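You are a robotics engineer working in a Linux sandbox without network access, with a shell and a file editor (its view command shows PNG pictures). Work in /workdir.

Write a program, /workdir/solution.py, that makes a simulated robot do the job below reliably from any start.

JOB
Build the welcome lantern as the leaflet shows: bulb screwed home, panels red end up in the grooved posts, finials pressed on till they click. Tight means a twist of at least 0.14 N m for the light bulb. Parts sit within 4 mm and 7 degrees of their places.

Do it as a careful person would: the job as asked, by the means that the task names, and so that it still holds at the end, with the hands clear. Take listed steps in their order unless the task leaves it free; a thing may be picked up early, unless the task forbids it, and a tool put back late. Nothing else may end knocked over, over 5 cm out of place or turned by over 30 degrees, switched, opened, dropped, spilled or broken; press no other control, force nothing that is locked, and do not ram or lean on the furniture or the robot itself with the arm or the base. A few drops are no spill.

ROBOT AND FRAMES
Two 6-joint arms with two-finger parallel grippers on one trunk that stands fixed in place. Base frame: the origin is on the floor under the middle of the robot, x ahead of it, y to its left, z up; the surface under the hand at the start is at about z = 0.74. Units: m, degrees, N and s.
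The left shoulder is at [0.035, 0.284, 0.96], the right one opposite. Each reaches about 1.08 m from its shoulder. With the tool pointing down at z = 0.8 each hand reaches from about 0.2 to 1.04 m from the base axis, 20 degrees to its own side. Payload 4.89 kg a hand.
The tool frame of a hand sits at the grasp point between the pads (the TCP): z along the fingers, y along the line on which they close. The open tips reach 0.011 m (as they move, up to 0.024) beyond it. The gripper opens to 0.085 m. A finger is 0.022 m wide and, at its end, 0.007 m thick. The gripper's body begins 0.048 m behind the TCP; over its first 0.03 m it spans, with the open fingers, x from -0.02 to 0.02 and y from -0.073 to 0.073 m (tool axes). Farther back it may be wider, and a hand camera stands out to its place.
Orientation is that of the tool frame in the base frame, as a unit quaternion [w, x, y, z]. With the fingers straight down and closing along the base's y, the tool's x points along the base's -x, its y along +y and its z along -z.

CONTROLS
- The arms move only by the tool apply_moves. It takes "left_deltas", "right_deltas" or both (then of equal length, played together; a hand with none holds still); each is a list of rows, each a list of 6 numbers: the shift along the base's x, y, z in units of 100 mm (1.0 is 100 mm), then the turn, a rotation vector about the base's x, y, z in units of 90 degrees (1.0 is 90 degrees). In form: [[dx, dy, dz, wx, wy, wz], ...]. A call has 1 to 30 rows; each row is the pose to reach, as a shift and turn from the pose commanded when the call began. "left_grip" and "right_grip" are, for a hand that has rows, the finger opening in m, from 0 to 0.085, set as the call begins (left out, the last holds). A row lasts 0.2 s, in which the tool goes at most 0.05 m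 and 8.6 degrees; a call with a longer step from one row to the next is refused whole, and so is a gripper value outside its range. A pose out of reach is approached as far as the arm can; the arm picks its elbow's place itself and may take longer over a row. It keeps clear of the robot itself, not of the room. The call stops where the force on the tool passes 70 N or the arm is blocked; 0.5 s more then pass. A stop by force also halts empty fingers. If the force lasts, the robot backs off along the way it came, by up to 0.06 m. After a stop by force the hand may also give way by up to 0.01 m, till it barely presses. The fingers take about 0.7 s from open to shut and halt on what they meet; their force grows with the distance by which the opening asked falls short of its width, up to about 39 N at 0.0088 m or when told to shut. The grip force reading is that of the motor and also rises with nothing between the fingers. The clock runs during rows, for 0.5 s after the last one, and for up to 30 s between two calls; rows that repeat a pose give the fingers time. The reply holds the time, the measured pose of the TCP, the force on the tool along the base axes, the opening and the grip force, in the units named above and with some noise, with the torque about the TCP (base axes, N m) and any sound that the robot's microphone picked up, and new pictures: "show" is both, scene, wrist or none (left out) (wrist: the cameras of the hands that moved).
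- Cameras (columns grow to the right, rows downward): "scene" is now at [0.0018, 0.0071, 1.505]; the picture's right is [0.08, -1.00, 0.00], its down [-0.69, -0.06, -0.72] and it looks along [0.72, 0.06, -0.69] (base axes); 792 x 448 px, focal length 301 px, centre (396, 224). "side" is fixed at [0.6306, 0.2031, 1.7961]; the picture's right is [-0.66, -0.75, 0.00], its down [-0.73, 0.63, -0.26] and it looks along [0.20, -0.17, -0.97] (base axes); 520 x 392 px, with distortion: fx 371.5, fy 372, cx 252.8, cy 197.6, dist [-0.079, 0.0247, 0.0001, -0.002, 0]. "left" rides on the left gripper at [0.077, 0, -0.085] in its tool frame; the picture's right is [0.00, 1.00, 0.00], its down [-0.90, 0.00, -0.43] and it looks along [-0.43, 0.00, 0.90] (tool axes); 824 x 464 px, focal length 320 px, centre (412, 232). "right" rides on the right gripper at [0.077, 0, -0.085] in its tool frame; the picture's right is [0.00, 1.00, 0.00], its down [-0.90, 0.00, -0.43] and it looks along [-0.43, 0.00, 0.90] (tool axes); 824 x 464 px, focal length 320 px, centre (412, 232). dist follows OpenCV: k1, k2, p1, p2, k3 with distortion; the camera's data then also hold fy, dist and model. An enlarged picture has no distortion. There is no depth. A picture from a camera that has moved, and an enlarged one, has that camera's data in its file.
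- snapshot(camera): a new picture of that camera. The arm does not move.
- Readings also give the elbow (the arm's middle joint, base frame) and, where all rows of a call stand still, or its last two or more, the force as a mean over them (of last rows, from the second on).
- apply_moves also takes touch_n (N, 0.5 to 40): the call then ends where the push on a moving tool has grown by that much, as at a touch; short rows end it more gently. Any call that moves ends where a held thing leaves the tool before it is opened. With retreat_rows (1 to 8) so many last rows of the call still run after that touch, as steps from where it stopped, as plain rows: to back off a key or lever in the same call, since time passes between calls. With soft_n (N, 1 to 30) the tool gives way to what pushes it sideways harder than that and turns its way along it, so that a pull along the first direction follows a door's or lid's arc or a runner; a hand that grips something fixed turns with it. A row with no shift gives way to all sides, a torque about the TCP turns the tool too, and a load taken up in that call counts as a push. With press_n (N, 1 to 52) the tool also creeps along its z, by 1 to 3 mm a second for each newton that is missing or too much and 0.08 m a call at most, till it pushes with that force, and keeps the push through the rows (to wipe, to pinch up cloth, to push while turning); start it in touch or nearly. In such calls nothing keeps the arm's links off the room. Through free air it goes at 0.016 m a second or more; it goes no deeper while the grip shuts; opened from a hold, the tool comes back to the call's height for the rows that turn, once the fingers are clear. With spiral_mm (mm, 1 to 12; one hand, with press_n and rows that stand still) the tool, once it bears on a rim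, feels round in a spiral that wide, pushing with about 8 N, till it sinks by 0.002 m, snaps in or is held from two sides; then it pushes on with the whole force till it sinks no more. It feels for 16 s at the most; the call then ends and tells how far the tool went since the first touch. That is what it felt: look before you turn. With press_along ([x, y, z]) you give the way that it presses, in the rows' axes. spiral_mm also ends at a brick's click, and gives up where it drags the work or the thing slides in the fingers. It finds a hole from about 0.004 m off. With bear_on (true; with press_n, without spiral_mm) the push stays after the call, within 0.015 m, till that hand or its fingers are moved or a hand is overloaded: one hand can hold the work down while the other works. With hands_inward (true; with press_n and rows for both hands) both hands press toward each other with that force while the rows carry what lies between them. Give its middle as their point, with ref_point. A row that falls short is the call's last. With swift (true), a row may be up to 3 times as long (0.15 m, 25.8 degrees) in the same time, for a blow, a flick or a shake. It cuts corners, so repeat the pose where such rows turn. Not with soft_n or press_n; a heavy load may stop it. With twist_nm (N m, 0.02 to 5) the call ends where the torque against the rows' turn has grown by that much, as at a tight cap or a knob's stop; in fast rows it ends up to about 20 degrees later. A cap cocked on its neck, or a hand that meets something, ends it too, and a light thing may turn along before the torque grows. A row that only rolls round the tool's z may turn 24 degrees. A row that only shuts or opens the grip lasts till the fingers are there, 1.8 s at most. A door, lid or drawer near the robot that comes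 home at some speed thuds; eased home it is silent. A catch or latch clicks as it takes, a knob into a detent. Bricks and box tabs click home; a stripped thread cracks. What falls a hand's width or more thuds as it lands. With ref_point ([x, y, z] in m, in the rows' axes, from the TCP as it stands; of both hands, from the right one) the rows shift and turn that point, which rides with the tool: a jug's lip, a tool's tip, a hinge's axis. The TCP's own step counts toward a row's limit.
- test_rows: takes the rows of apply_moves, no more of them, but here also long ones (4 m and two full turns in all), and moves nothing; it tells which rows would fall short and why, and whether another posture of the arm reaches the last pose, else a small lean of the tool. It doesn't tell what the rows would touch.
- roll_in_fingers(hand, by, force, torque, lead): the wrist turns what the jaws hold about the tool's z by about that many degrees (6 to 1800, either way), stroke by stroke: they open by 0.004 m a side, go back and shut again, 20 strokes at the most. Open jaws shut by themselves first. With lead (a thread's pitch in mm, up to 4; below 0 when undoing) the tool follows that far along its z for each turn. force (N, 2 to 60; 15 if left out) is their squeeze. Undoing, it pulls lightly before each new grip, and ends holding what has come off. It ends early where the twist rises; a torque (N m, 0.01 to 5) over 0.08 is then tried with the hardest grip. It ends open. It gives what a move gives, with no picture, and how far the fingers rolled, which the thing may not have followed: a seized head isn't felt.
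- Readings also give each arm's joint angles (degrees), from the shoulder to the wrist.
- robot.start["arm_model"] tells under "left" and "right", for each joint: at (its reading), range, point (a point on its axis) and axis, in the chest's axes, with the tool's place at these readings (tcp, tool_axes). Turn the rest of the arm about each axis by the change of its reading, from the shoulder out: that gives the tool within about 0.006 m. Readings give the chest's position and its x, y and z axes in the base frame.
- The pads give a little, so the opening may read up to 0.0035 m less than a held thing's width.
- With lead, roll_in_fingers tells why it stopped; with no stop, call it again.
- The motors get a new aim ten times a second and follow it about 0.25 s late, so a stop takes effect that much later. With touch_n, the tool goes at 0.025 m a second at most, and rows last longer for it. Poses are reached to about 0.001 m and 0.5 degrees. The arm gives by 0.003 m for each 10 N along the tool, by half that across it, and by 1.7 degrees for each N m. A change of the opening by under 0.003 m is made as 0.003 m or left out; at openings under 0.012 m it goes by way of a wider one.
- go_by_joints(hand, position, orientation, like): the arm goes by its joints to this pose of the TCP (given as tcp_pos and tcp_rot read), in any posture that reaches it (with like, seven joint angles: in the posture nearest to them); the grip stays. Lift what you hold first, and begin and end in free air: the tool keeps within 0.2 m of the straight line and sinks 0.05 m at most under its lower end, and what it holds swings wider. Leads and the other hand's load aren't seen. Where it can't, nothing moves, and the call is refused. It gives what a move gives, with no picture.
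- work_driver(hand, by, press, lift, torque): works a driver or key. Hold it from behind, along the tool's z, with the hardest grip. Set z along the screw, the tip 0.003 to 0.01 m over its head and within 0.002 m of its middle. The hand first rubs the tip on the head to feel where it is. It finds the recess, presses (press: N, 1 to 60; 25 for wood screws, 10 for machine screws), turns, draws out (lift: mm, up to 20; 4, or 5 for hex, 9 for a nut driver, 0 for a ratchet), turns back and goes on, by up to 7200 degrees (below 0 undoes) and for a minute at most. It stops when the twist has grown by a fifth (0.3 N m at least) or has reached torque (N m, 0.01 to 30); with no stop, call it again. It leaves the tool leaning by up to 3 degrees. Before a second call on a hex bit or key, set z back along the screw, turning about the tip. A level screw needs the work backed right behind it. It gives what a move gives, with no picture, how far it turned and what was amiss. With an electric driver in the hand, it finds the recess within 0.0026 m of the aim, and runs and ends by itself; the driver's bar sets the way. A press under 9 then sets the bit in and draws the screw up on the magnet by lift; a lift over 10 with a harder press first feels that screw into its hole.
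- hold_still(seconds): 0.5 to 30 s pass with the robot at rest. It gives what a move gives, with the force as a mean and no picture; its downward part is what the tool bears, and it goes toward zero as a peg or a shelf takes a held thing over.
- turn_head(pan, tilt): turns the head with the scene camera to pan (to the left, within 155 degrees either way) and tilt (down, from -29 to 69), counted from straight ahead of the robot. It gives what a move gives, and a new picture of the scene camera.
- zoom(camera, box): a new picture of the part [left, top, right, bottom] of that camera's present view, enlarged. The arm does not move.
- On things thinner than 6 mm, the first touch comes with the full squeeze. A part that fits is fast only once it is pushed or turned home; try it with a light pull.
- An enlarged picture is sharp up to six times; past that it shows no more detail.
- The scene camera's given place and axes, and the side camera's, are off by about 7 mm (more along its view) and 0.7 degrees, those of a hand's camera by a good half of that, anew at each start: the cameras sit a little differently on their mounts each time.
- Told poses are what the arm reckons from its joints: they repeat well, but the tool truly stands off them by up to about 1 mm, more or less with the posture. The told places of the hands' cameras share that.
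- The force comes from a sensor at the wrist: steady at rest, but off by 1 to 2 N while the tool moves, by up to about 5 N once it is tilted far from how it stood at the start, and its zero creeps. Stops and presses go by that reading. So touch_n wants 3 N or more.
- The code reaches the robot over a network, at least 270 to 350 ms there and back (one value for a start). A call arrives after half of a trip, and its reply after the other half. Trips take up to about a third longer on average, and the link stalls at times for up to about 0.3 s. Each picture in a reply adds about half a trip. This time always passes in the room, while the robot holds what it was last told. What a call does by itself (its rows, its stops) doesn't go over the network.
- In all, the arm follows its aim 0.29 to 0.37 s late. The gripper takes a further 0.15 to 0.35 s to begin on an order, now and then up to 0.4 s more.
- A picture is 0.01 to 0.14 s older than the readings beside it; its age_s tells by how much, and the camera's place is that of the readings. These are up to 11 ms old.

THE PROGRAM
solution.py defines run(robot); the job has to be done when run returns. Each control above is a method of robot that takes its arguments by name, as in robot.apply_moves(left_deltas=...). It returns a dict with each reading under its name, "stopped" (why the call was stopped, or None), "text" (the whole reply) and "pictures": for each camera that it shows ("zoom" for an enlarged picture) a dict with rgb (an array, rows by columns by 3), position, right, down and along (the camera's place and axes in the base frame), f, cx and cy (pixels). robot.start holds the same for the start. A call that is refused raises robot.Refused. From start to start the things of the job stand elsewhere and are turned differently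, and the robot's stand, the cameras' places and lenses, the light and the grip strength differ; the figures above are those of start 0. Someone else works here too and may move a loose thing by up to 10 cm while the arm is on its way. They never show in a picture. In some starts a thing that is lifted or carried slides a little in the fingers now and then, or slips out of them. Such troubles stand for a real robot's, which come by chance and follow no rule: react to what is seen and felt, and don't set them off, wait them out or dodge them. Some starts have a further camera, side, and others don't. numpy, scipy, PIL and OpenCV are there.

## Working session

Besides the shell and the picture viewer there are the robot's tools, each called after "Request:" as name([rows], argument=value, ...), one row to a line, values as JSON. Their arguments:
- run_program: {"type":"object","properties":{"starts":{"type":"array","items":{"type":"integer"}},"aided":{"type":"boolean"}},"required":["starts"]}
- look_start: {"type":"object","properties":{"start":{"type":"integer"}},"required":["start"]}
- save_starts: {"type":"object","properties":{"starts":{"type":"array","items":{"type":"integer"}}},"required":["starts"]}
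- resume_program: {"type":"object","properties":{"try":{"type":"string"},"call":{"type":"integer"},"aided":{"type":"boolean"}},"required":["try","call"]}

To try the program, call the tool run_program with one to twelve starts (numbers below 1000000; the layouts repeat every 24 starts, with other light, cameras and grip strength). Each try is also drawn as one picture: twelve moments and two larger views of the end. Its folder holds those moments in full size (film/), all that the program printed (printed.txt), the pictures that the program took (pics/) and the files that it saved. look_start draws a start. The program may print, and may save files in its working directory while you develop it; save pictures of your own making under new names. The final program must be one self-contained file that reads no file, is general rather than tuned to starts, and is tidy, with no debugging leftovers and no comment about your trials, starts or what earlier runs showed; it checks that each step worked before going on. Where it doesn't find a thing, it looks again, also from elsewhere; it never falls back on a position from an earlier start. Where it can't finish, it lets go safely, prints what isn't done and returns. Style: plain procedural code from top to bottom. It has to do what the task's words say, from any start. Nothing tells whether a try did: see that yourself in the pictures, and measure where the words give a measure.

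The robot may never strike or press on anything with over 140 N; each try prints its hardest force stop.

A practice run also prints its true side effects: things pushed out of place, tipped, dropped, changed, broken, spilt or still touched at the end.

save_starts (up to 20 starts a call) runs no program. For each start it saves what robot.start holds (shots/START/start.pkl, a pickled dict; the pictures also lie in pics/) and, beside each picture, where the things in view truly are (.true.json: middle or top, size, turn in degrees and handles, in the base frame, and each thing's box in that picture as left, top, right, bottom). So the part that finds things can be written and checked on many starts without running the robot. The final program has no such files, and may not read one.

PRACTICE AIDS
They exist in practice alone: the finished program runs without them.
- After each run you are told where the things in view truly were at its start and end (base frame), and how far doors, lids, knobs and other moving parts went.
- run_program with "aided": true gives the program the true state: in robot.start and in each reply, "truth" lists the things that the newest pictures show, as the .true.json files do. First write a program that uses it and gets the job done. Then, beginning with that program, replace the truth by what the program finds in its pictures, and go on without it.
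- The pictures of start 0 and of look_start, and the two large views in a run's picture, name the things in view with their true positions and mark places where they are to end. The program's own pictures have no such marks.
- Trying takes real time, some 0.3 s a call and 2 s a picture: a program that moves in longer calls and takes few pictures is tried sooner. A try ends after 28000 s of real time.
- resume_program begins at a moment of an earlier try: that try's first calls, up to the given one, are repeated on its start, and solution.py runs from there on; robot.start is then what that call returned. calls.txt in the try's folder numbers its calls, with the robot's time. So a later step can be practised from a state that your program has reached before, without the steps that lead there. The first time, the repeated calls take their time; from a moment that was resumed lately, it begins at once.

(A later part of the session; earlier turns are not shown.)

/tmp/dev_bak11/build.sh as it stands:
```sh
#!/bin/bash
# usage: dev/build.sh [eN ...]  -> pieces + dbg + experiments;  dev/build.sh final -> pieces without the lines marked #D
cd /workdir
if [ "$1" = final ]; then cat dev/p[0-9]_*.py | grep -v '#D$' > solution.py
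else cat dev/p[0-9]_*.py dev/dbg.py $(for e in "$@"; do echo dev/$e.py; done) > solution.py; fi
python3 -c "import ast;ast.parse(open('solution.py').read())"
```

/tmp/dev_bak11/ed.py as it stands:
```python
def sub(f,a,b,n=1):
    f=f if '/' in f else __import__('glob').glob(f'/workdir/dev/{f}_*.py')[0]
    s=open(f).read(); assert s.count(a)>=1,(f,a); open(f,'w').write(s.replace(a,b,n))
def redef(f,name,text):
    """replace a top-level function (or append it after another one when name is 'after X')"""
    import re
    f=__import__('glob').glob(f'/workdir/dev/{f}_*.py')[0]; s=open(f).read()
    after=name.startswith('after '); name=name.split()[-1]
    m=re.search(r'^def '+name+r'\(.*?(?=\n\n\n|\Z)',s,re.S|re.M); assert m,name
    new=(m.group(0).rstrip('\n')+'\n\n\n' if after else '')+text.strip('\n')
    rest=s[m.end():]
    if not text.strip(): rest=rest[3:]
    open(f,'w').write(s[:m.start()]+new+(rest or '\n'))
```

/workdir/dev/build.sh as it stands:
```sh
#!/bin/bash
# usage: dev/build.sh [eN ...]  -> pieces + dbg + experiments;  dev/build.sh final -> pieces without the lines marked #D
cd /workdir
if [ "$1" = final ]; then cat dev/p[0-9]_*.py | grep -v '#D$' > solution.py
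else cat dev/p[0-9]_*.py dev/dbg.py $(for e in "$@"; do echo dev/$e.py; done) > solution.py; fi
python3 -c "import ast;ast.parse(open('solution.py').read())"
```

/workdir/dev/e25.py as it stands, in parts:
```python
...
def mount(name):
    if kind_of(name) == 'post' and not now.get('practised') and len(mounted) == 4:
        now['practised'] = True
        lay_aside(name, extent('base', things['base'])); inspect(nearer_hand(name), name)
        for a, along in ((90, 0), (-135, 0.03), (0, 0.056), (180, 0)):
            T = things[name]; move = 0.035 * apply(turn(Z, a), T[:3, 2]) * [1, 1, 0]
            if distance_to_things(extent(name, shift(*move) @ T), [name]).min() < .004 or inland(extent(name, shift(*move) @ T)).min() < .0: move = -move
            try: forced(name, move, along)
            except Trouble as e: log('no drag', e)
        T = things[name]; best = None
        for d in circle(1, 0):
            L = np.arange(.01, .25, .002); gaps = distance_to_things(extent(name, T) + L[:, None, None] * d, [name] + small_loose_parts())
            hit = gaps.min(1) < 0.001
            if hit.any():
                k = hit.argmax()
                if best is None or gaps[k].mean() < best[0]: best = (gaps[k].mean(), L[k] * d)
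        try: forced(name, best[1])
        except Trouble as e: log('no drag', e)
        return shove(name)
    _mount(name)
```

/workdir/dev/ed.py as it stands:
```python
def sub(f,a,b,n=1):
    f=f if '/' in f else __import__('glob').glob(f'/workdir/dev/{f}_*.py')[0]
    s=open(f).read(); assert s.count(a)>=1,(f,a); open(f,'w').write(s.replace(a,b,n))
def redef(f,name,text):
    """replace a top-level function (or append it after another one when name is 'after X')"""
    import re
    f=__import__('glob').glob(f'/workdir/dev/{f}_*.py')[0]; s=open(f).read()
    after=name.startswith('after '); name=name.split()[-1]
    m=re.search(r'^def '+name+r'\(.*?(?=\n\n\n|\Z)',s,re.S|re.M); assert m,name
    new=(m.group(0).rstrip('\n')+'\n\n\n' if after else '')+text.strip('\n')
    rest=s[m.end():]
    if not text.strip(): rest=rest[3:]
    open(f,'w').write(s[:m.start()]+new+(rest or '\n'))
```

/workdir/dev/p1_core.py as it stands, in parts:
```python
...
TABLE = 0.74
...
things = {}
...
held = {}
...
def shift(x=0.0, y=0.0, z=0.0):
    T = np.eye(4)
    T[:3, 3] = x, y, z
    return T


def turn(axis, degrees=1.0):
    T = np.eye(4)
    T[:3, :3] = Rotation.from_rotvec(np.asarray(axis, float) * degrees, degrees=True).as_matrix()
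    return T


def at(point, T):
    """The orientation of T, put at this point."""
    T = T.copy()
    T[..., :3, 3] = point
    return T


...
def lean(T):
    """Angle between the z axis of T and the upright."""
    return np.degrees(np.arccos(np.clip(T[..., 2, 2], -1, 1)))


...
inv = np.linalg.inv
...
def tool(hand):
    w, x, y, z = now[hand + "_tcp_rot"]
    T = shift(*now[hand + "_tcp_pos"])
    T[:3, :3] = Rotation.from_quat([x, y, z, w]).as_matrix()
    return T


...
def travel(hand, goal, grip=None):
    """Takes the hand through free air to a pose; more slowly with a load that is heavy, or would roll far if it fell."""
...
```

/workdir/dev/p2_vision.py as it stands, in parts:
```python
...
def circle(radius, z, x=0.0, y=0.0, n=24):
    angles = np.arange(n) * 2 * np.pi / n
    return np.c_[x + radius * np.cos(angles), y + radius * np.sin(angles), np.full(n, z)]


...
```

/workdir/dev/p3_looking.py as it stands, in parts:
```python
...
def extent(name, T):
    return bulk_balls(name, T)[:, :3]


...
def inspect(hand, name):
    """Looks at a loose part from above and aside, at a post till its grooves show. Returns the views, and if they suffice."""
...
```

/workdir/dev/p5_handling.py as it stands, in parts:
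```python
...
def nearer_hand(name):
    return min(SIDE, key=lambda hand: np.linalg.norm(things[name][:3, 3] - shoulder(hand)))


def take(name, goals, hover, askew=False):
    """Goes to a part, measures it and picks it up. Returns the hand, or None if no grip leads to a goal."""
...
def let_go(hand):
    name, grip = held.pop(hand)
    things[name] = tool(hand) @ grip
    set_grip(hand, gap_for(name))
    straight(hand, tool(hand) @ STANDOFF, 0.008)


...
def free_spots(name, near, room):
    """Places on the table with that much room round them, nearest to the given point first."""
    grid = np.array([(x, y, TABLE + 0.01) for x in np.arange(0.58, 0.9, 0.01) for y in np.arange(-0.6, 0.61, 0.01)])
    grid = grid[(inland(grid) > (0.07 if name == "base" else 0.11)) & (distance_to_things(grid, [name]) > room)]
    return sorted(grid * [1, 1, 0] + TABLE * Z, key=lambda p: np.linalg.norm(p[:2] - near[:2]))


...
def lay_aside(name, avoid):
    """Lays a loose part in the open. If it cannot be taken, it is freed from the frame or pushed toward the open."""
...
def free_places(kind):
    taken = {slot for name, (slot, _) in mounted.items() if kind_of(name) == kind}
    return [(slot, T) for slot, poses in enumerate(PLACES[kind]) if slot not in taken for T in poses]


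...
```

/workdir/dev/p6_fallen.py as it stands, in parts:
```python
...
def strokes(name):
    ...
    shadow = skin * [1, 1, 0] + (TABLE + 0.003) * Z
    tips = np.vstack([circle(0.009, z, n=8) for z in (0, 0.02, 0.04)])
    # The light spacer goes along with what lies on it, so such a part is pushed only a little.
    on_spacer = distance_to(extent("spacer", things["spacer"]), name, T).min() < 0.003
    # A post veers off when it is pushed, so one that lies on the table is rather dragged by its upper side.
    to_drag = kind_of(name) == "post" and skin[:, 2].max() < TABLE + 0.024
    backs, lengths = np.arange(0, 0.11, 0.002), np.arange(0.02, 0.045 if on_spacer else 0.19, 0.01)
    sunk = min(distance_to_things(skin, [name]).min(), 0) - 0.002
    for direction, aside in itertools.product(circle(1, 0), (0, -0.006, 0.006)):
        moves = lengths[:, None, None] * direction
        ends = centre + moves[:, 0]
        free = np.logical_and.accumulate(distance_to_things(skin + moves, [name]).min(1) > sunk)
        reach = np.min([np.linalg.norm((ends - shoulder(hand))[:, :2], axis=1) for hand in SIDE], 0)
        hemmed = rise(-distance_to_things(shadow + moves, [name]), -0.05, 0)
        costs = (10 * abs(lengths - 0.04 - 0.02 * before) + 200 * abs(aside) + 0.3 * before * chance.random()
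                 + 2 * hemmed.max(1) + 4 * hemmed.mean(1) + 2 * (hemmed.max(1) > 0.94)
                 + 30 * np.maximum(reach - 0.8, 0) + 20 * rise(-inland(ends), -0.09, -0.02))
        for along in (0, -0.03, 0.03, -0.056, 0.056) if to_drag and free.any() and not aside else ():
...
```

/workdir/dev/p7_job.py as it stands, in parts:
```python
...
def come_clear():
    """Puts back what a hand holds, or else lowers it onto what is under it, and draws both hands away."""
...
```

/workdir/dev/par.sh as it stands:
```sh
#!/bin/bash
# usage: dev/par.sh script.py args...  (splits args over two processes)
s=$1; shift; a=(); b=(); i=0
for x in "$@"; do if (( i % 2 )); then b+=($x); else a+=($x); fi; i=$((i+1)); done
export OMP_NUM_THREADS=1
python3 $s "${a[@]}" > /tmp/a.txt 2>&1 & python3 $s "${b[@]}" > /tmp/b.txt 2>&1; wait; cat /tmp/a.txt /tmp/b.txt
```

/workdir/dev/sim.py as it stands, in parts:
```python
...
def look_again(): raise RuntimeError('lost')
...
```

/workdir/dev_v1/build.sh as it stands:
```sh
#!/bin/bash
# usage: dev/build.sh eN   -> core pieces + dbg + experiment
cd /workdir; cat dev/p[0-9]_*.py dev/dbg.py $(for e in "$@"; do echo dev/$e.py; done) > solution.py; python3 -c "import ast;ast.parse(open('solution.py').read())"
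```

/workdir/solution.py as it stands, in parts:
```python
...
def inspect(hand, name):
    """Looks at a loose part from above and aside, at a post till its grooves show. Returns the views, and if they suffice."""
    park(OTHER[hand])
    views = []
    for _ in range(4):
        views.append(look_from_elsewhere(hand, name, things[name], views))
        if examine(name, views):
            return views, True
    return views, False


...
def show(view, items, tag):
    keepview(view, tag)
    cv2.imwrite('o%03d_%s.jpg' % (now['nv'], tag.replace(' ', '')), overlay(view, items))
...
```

View /workdir/runs/065_start94/film.png

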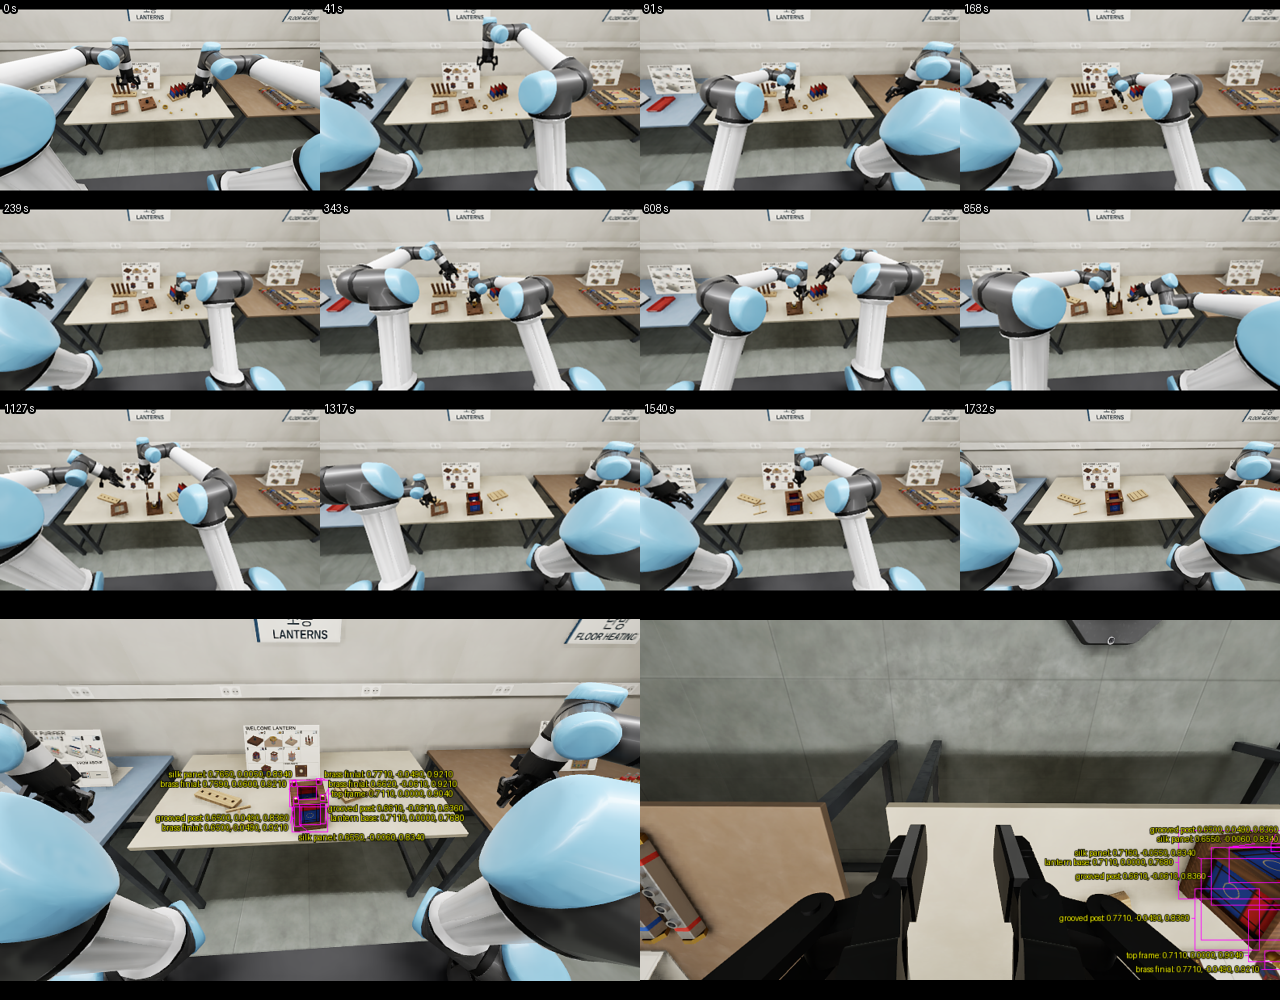

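```bash
cd /workdir && python3 - <<'E'
exec(open('/workdir/dev/ed.py').read())
sub('p6','''    for direction, aside in itertools.product(circle(1, 0), (0, -0.006, 0.006)):
''','''    # What stands in a hole or a slot would take its rack along.
    if sunk < -0.005 and lean(T) < 15:
        return
    for direction, aside in itertools.product(circle(1, 0), (0, -0.006, 0.006)):
''')
sub('/workdir/dev/e25.py','''        lay_aside(name, extent('base', things['base'])); inspect(nearer_hand(name), name)
''','''        hand = take(name, lambda: [(things['base'] @ T, 0) for _, T in free_places('post')], .027)
        spot = free_spots(name, np.array([.88, .08]), .1)[0]
        travel(hand, shift(*spot) @ shift(-.06, 0, .008) @ turn(Y, 25) @ shift(z=.145) @ at((0, 0, 0), tool(hand) @ held[hand][1]) @ inv(held[hand][1]))
        let_go(hand); del things[name]; come_clear(); look_again(); inspect(nearer_hand(name), name)
''')
E
cat >> dev/e25.py <<'E'
RESUME = '/workdir/runs/065_start94/state_253.pkl'
_next_step = next_step
def next_step(last):
    step = _next_step(last or 'trouble')
    return None if step and step[0].startswith('panel') else step
E
dev/build.sh e25
```

```text
(no output)
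```

Request:
resume_program(try="065_start94", call=253, aided=true)

```text
start 94: the program ran to its end; ended at 1128 s after 132 calls; force stops 0; side effects: none; picture: runs/066_start94/film.png
truly, at the start (base frame, m): lantern base middle [0.776, 0.069, 0.768], turned 106.0 degrees; brass ring middle [0.727, -0.107, 0.747], turned 4.0 degrees; grooved post middle [0.938, 0.417, 0.828], turned -91.0 degrees; silk panel middle [0.865, -0.193, 0.809], turned 24.0 degrees; grooved post middle [0.936, 0.367, 0.828], turned -1.0 degrees; silk panel middle [0.886, -0.239, 0.809], turned 24.0 degrees; grooved post middle [0.935, 0.317, 0.828], turned -91.0 degrees; silk panel middle [0.906, -0.285, 0.809], turned 24.0 degrees; grooved post middle [0.934, 0.267, 0.828], turned 89.0 degrees; silk panel middle [0.924, -0.326, 0.809], turned 24.0 degrees; top frame middle [0.736, 0.331, 0.758], turned -77.0 degrees; light bulb middle [0.947, 0.101, 0.756], turned -35.0 degrees; brass finial middle [0.648, -0.154, 0.749], turned 61.0 degrees; brass finial middle [0.81, -0.054, 0.749], turned -6.0 degrees; brass finial middle [0.681, -0.261, 0.752], turned -107.0 degrees; brass finial middle [0.623, -0.383, 0.749], turned -179.0 degrees
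truly, at the end (base frame, m): lantern base middle [0.711, 0.0, 0.768], turned 96.0 degrees; brass ring middle [0.711, 0.0, 0.777], turned 35.0 degrees; grooved post middle [0.662, -0.061, 0.836], turned 5.0 degrees; silk panel middle [0.865, -0.193, 0.809], turned 24.0 degrees; grooved post middle [0.771, -0.049, 0.836], turned 97.0 degrees; silk panel middle [0.886, -0.239, 0.809], turned 24.0 degrees; grooved post middle [0.759, 0.06, 0.836], turned -173.0 degrees; silk panel middle [0.906, -0.285, 0.809], turned 24.0 degrees; grooved post middle [0.65, 0.048, 0.836], turned -84.0 degrees; silk panel middle [0.924, -0.326, 0.809], turned 24.0 degrees; top frame middle [0.717, 0.33, 0.758], turned -74.0 degrees; light bulb middle [0.711, 0.0, 0.815], turned -171.0 degrees; brass finial middle [0.648, -0.154, 0.749], turned 61.0 degrees; brass finial middle [0.75, -0.237, 0.749], turned 80.0 degrees; brass finial middle [0.681, -0.261, 0.752], turned -107.0 degrees; brass finial middle [0.623, -0.383, 0.749], turned -179.0 degrees
post 3: a pose is out of reach
post 4: the post is not where it was seen
Not done: frame, panel 1, panel 2, panel 3, panel 4, finial 1, finial 2, finial 3, finial 4
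```

```bash
cd /workdir && python3 - <<'E'
exec(open('/workdir/dev/ed.py').read())
sub('/workdir/dev/e25.py','''        travel(hand, shift(*spot) @ shift(-.06, 0, .008) @ turn(Y, 25) @ shift(z=.145) @ at((0, 0, 0), tool(hand) @ held[hand][1]) @ inv(held[hand][1]))
''','''        travel(hand, shift(.93, .17, TABLE + .008) @ turn(Y, -25) @ shift(z=.145) @ at((0, 0, 0), tool(hand) @ held[hand][1]) @ inv(held[hand][1]))
''')
E
dev/build.sh e25
```

```text
(no output)
```

Request:
resume_program(try="065_start94", call=253, aided=true)

```text
start 94: the program ran to its end; ended at 1410 s after 243 calls; force stops 0; side effects: none; picture: runs/067_start94/film.png
truly, at the start (base frame, m): lantern base middle [0.776, 0.069, 0.768], turned 106.0 degrees; brass ring middle [0.727, -0.107, 0.747], turned 4.0 degrees; grooved post middle [0.938, 0.417, 0.828], turned -91.0 degrees; silk panel middle [0.865, -0.193, 0.809], turned 24.0 degrees; grooved post middle [0.936, 0.367, 0.828], turned -1.0 degrees; silk panel middle [0.886, -0.239, 0.809], turned 24.0 degrees; grooved post middle [0.935, 0.317, 0.828], turned -91.0 degrees; silk panel middle [0.906, -0.285, 0.809], turned 24.0 degrees; grooved post middle [0.934, 0.267, 0.828], turned 89.0 degrees; silk panel middle [0.924, -0.326, 0.809], turned 24.0 degrees; top frame middle [0.736, 0.331, 0.758], turned -77.0 degrees; light bulb middle [0.947, 0.101, 0.756], turned -35.0 degrees; brass finial middle [0.648, -0.154, 0.749], turned 61.0 degrees; brass finial middle [0.81, -0.054, 0.749], turned -6.0 degrees; brass finial middle [0.681, -0.261, 0.752], turned -107.0 degrees; brass finial middle [0.623, -0.383, 0.749], turned -179.0 degrees
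truly, at the end (base frame, m): lantern base middle [0.711, 0.0, 0.768], turned 96.0 degrees; brass ring middle [0.711, 0.0, 0.777], turned 35.0 degrees; grooved post middle [0.662, -0.061, 0.836], turned 5.0 degrees; silk panel middle [0.865, -0.193, 0.809], turned 24.0 degrees; grooved post middle [0.771, -0.049, 0.836], turned 97.0 degrees; silk panel middle [0.886, -0.239, 0.809], turned 24.0 degrees; grooved post middle [0.759, 0.06, 0.836], turned -174.0 degrees; silk panel middle [0.906, -0.285, 0.809], turned 24.0 degrees; grooved post middle [0.65, 0.048, 0.836], turned -85.0 degrees; silk panel middle [0.924, -0.326, 0.809], turned 24.0 degrees; top frame middle [0.717, 0.331, 0.758], turned -74.0 degrees; light bulb middle [0.711, 0.0, 0.815], turned -171.0 degrees; brass finial middle [0.648, -0.154, 0.749], turned 61.0 degrees; brass finial middle [0.75, -0.237, 0.749], turned 80.0 degrees; brass finial middle [0.681, -0.261, 0.752], turned -107.0 degrees; brass finial middle [0.623, -0.383, 0.749], turned -179.0 degrees
post 4: the post is not where it was seen
Not done: frame, panel 1, panel 2, panel 3, panel 4, finial 1, finial 2, finial 3, finial 4
```

```bash
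cd /workdir && grep -E "WANT|GOT|shove|no drag|lost|TROUBLE|Error|SLIP|set down post|      > " runs/067_start94/log.txt | grep -v "snap\|roll_in" | cut -c1-200
```

```text
   shove post 3 left True (0.864 0.171 0.784) yaw -15 lean 0>165 [ 0.004 -0.035  0.   ] went [ 0.005 -0.035 -0.001] None [-1.3  1.7  4.9]
WANT (0.804 0.129 0.750) yaw 97 lean 90>-173
GOT  (0.805 0.129 0.750) yaw 97 lean 90>-173 [([0.868, 0.136, 0.75], 96.0, 90)]
   shove post 3 left True (0.840 0.133 0.784) yaw -15 lean 0>165 [0.022 0.027 0.   ] went [ 0.021  0.027 -0.   ] None [-2.7 -0.8  5.1]
WANT (0.826 0.156 0.750) yaw 97 lean 90>-173
GOT  (0.827 0.157 0.750) yaw 97 lean 90>-173 [([0.89, 0.164, 0.75], 96.0, 90)]
   shove post 3 left True (0.836 0.158 0.784) yaw -15 lean 0>165 [-0.035 -0.004  0.   ] went [-0.034 -0.004 -0.   ] None [ 1.1 -0.5  5.7]
WANT (0.792 0.152 0.750) yaw 97 lean 90>-173
GOT  (0.793 0.153 0.750) yaw 97 lean 90>-173 [([0.856, 0.16, 0.75], 96.0, 90)]
   shove post 3 left True (0.858 0.160 0.784) yaw -15 lean 0>165 [0.035 0.004 0.   ] went [ 0.035  0.004 -0.   ] None [-2.   0.4  5.5]
WANT (0.828 0.157 0.750) yaw 97 lean 90>-173
GOT  (0.827 0.156 0.750) yaw 97 lean 90>-173 [([0.89, 0.163, 0.75], 96.0, 90)]
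   shove post 3 left True (0.892 0.164 0.784) yaw 0 lean 0>180 [-0.135  0.078  0.   ] went [-0.135  0.079 -0.   ] None [0.7 0.1 5. ]
WANT (0.692 0.234 0.750) yaw 97 lean 90>-173
GOT  (0.692 0.235 0.750) yaw 97 lean 90>-173 [([0.755, 0.242, 0.75], 96.0, 90)]
   shove post 3 left True (0.756 0.242 0.784) yaw 0 lean 0>180 [-0.06  -0.104  0.   ] went [-0.06  -0.103 -0.   ] None [-0.8  1.9  4.9]
TROUBLE post 4 the post is not where it was seen
```

```bash
cd /workdir; timeout 570 dev/par.sh dev/t61.py 0 1 2 3 4 5 6 7 8 9 10 11 0:1 1:2 2:3 3:4 4:5 5:6 6:7 7:8 8:9 9:10 10:11 11:12 | cut -c1-260; dev/build.sh final; python3 dev/lint.py
```

```text
0 ok aside ['base', 'bulb', 'finial 2']  18s 
2 ok aside ['finial 4', 'base', 'finial 1']  16s 
4 ok aside ['finial 1', 'base', 'finial 4']  17s 
6 ok aside ['ring', 'finial 1', 'finial 3', 'base', 'bulb']  18s 
8 ok aside ['finial 1', 'bulb', 'base']  15s 
10 ok aside ['finial 1', 'base']  14s 
0:1 ok aside ['base']  12s 
2:3 ok aside ['base']  12s 
4:5 ok aside ['base', 'finial 1']  13s 
6:7 ok aside ['bulb', 'finial 1', 'finial 2', 'finial 3', 'base']  19s 
8:9 ok aside ['ring', 'finial 4', 'base', 'finial 1']  17s 
10:11 ok aside ['ring', 'base', 'finial 1']  13s 
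1 ok aside ['ring', 'bulb', 'base', 'finial 4']  19s 
3 ok aside ['ring', 'base', 'bulb', 'finial 4']  16s 
5 ok aside ['finial 3', 'base']  14s 
7 ok aside ['bulb', 'base', 'finial 2']  15s 
9 ok aside ['finial 4', 'base', 'finial 2']  16s 
11 ok aside ['finial 1', 'finial 2', 'base']  16s 
1:2 ok aside ['bulb', 'finial 4', 'base']  15s 
3:4 ok aside ['ring', 'finial 1', 'finial 2', 'base', 'bulb', 'finial 4']  19s 
5:6 ok aside ['base', 'finial 4']  14s 
7:8 ok aside ['finial 4', 'base', 'finial 1', 'finial 2']  19s 
9:10 ['bulb (1.021 0.194 0.760) yaw 122 lean 72>122: needs a shove', 'bulb (1.021 0.194 0.760) yaw 122 lean 72>122: needs a shove'] aside ['ring', 'base']  3s 
11:12 ok aside ['base']  13s 
unused top ['run']
Counter({'table': 5, 'clicked': 5, 'table top': 5, 'base was': 3, 'robot': 2, 'held width': 2, 'turn': 2, 'taken from': 2, 'text': 1})
long [(1044, 126)]
nodoc []
```

```bash
cd /workdir && python3 - <<'E'
exec(open('/workdir/dev/ed.py').read())
sub('p3','''Looks at a loose part from above and aside, at a post till its grooves show. Returns the views, and if they suffice.''','''Pictures of a loose part from above and aside, of a post till its grooves show; and whether they suffice.''')
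E
dev/build.sh final; python3 dev/lint.py; cp solution.py /tmp/solution_068.py; rm -rf /tmp/dev_bak12; cp -r dev /tmp/dev_bak12; df -h /workdir | tail -1
```

```text
unused top ['run']
Counter({'table': 5, 'clicked': 5, 'table top': 5, 'base was': 3, 'robot': 2, 'held width': 2, 'turn': 2, 'taken from': 2, 'text': 1})
long []
nodoc []
/dev/vda        252G   40G   43G  49% /
```

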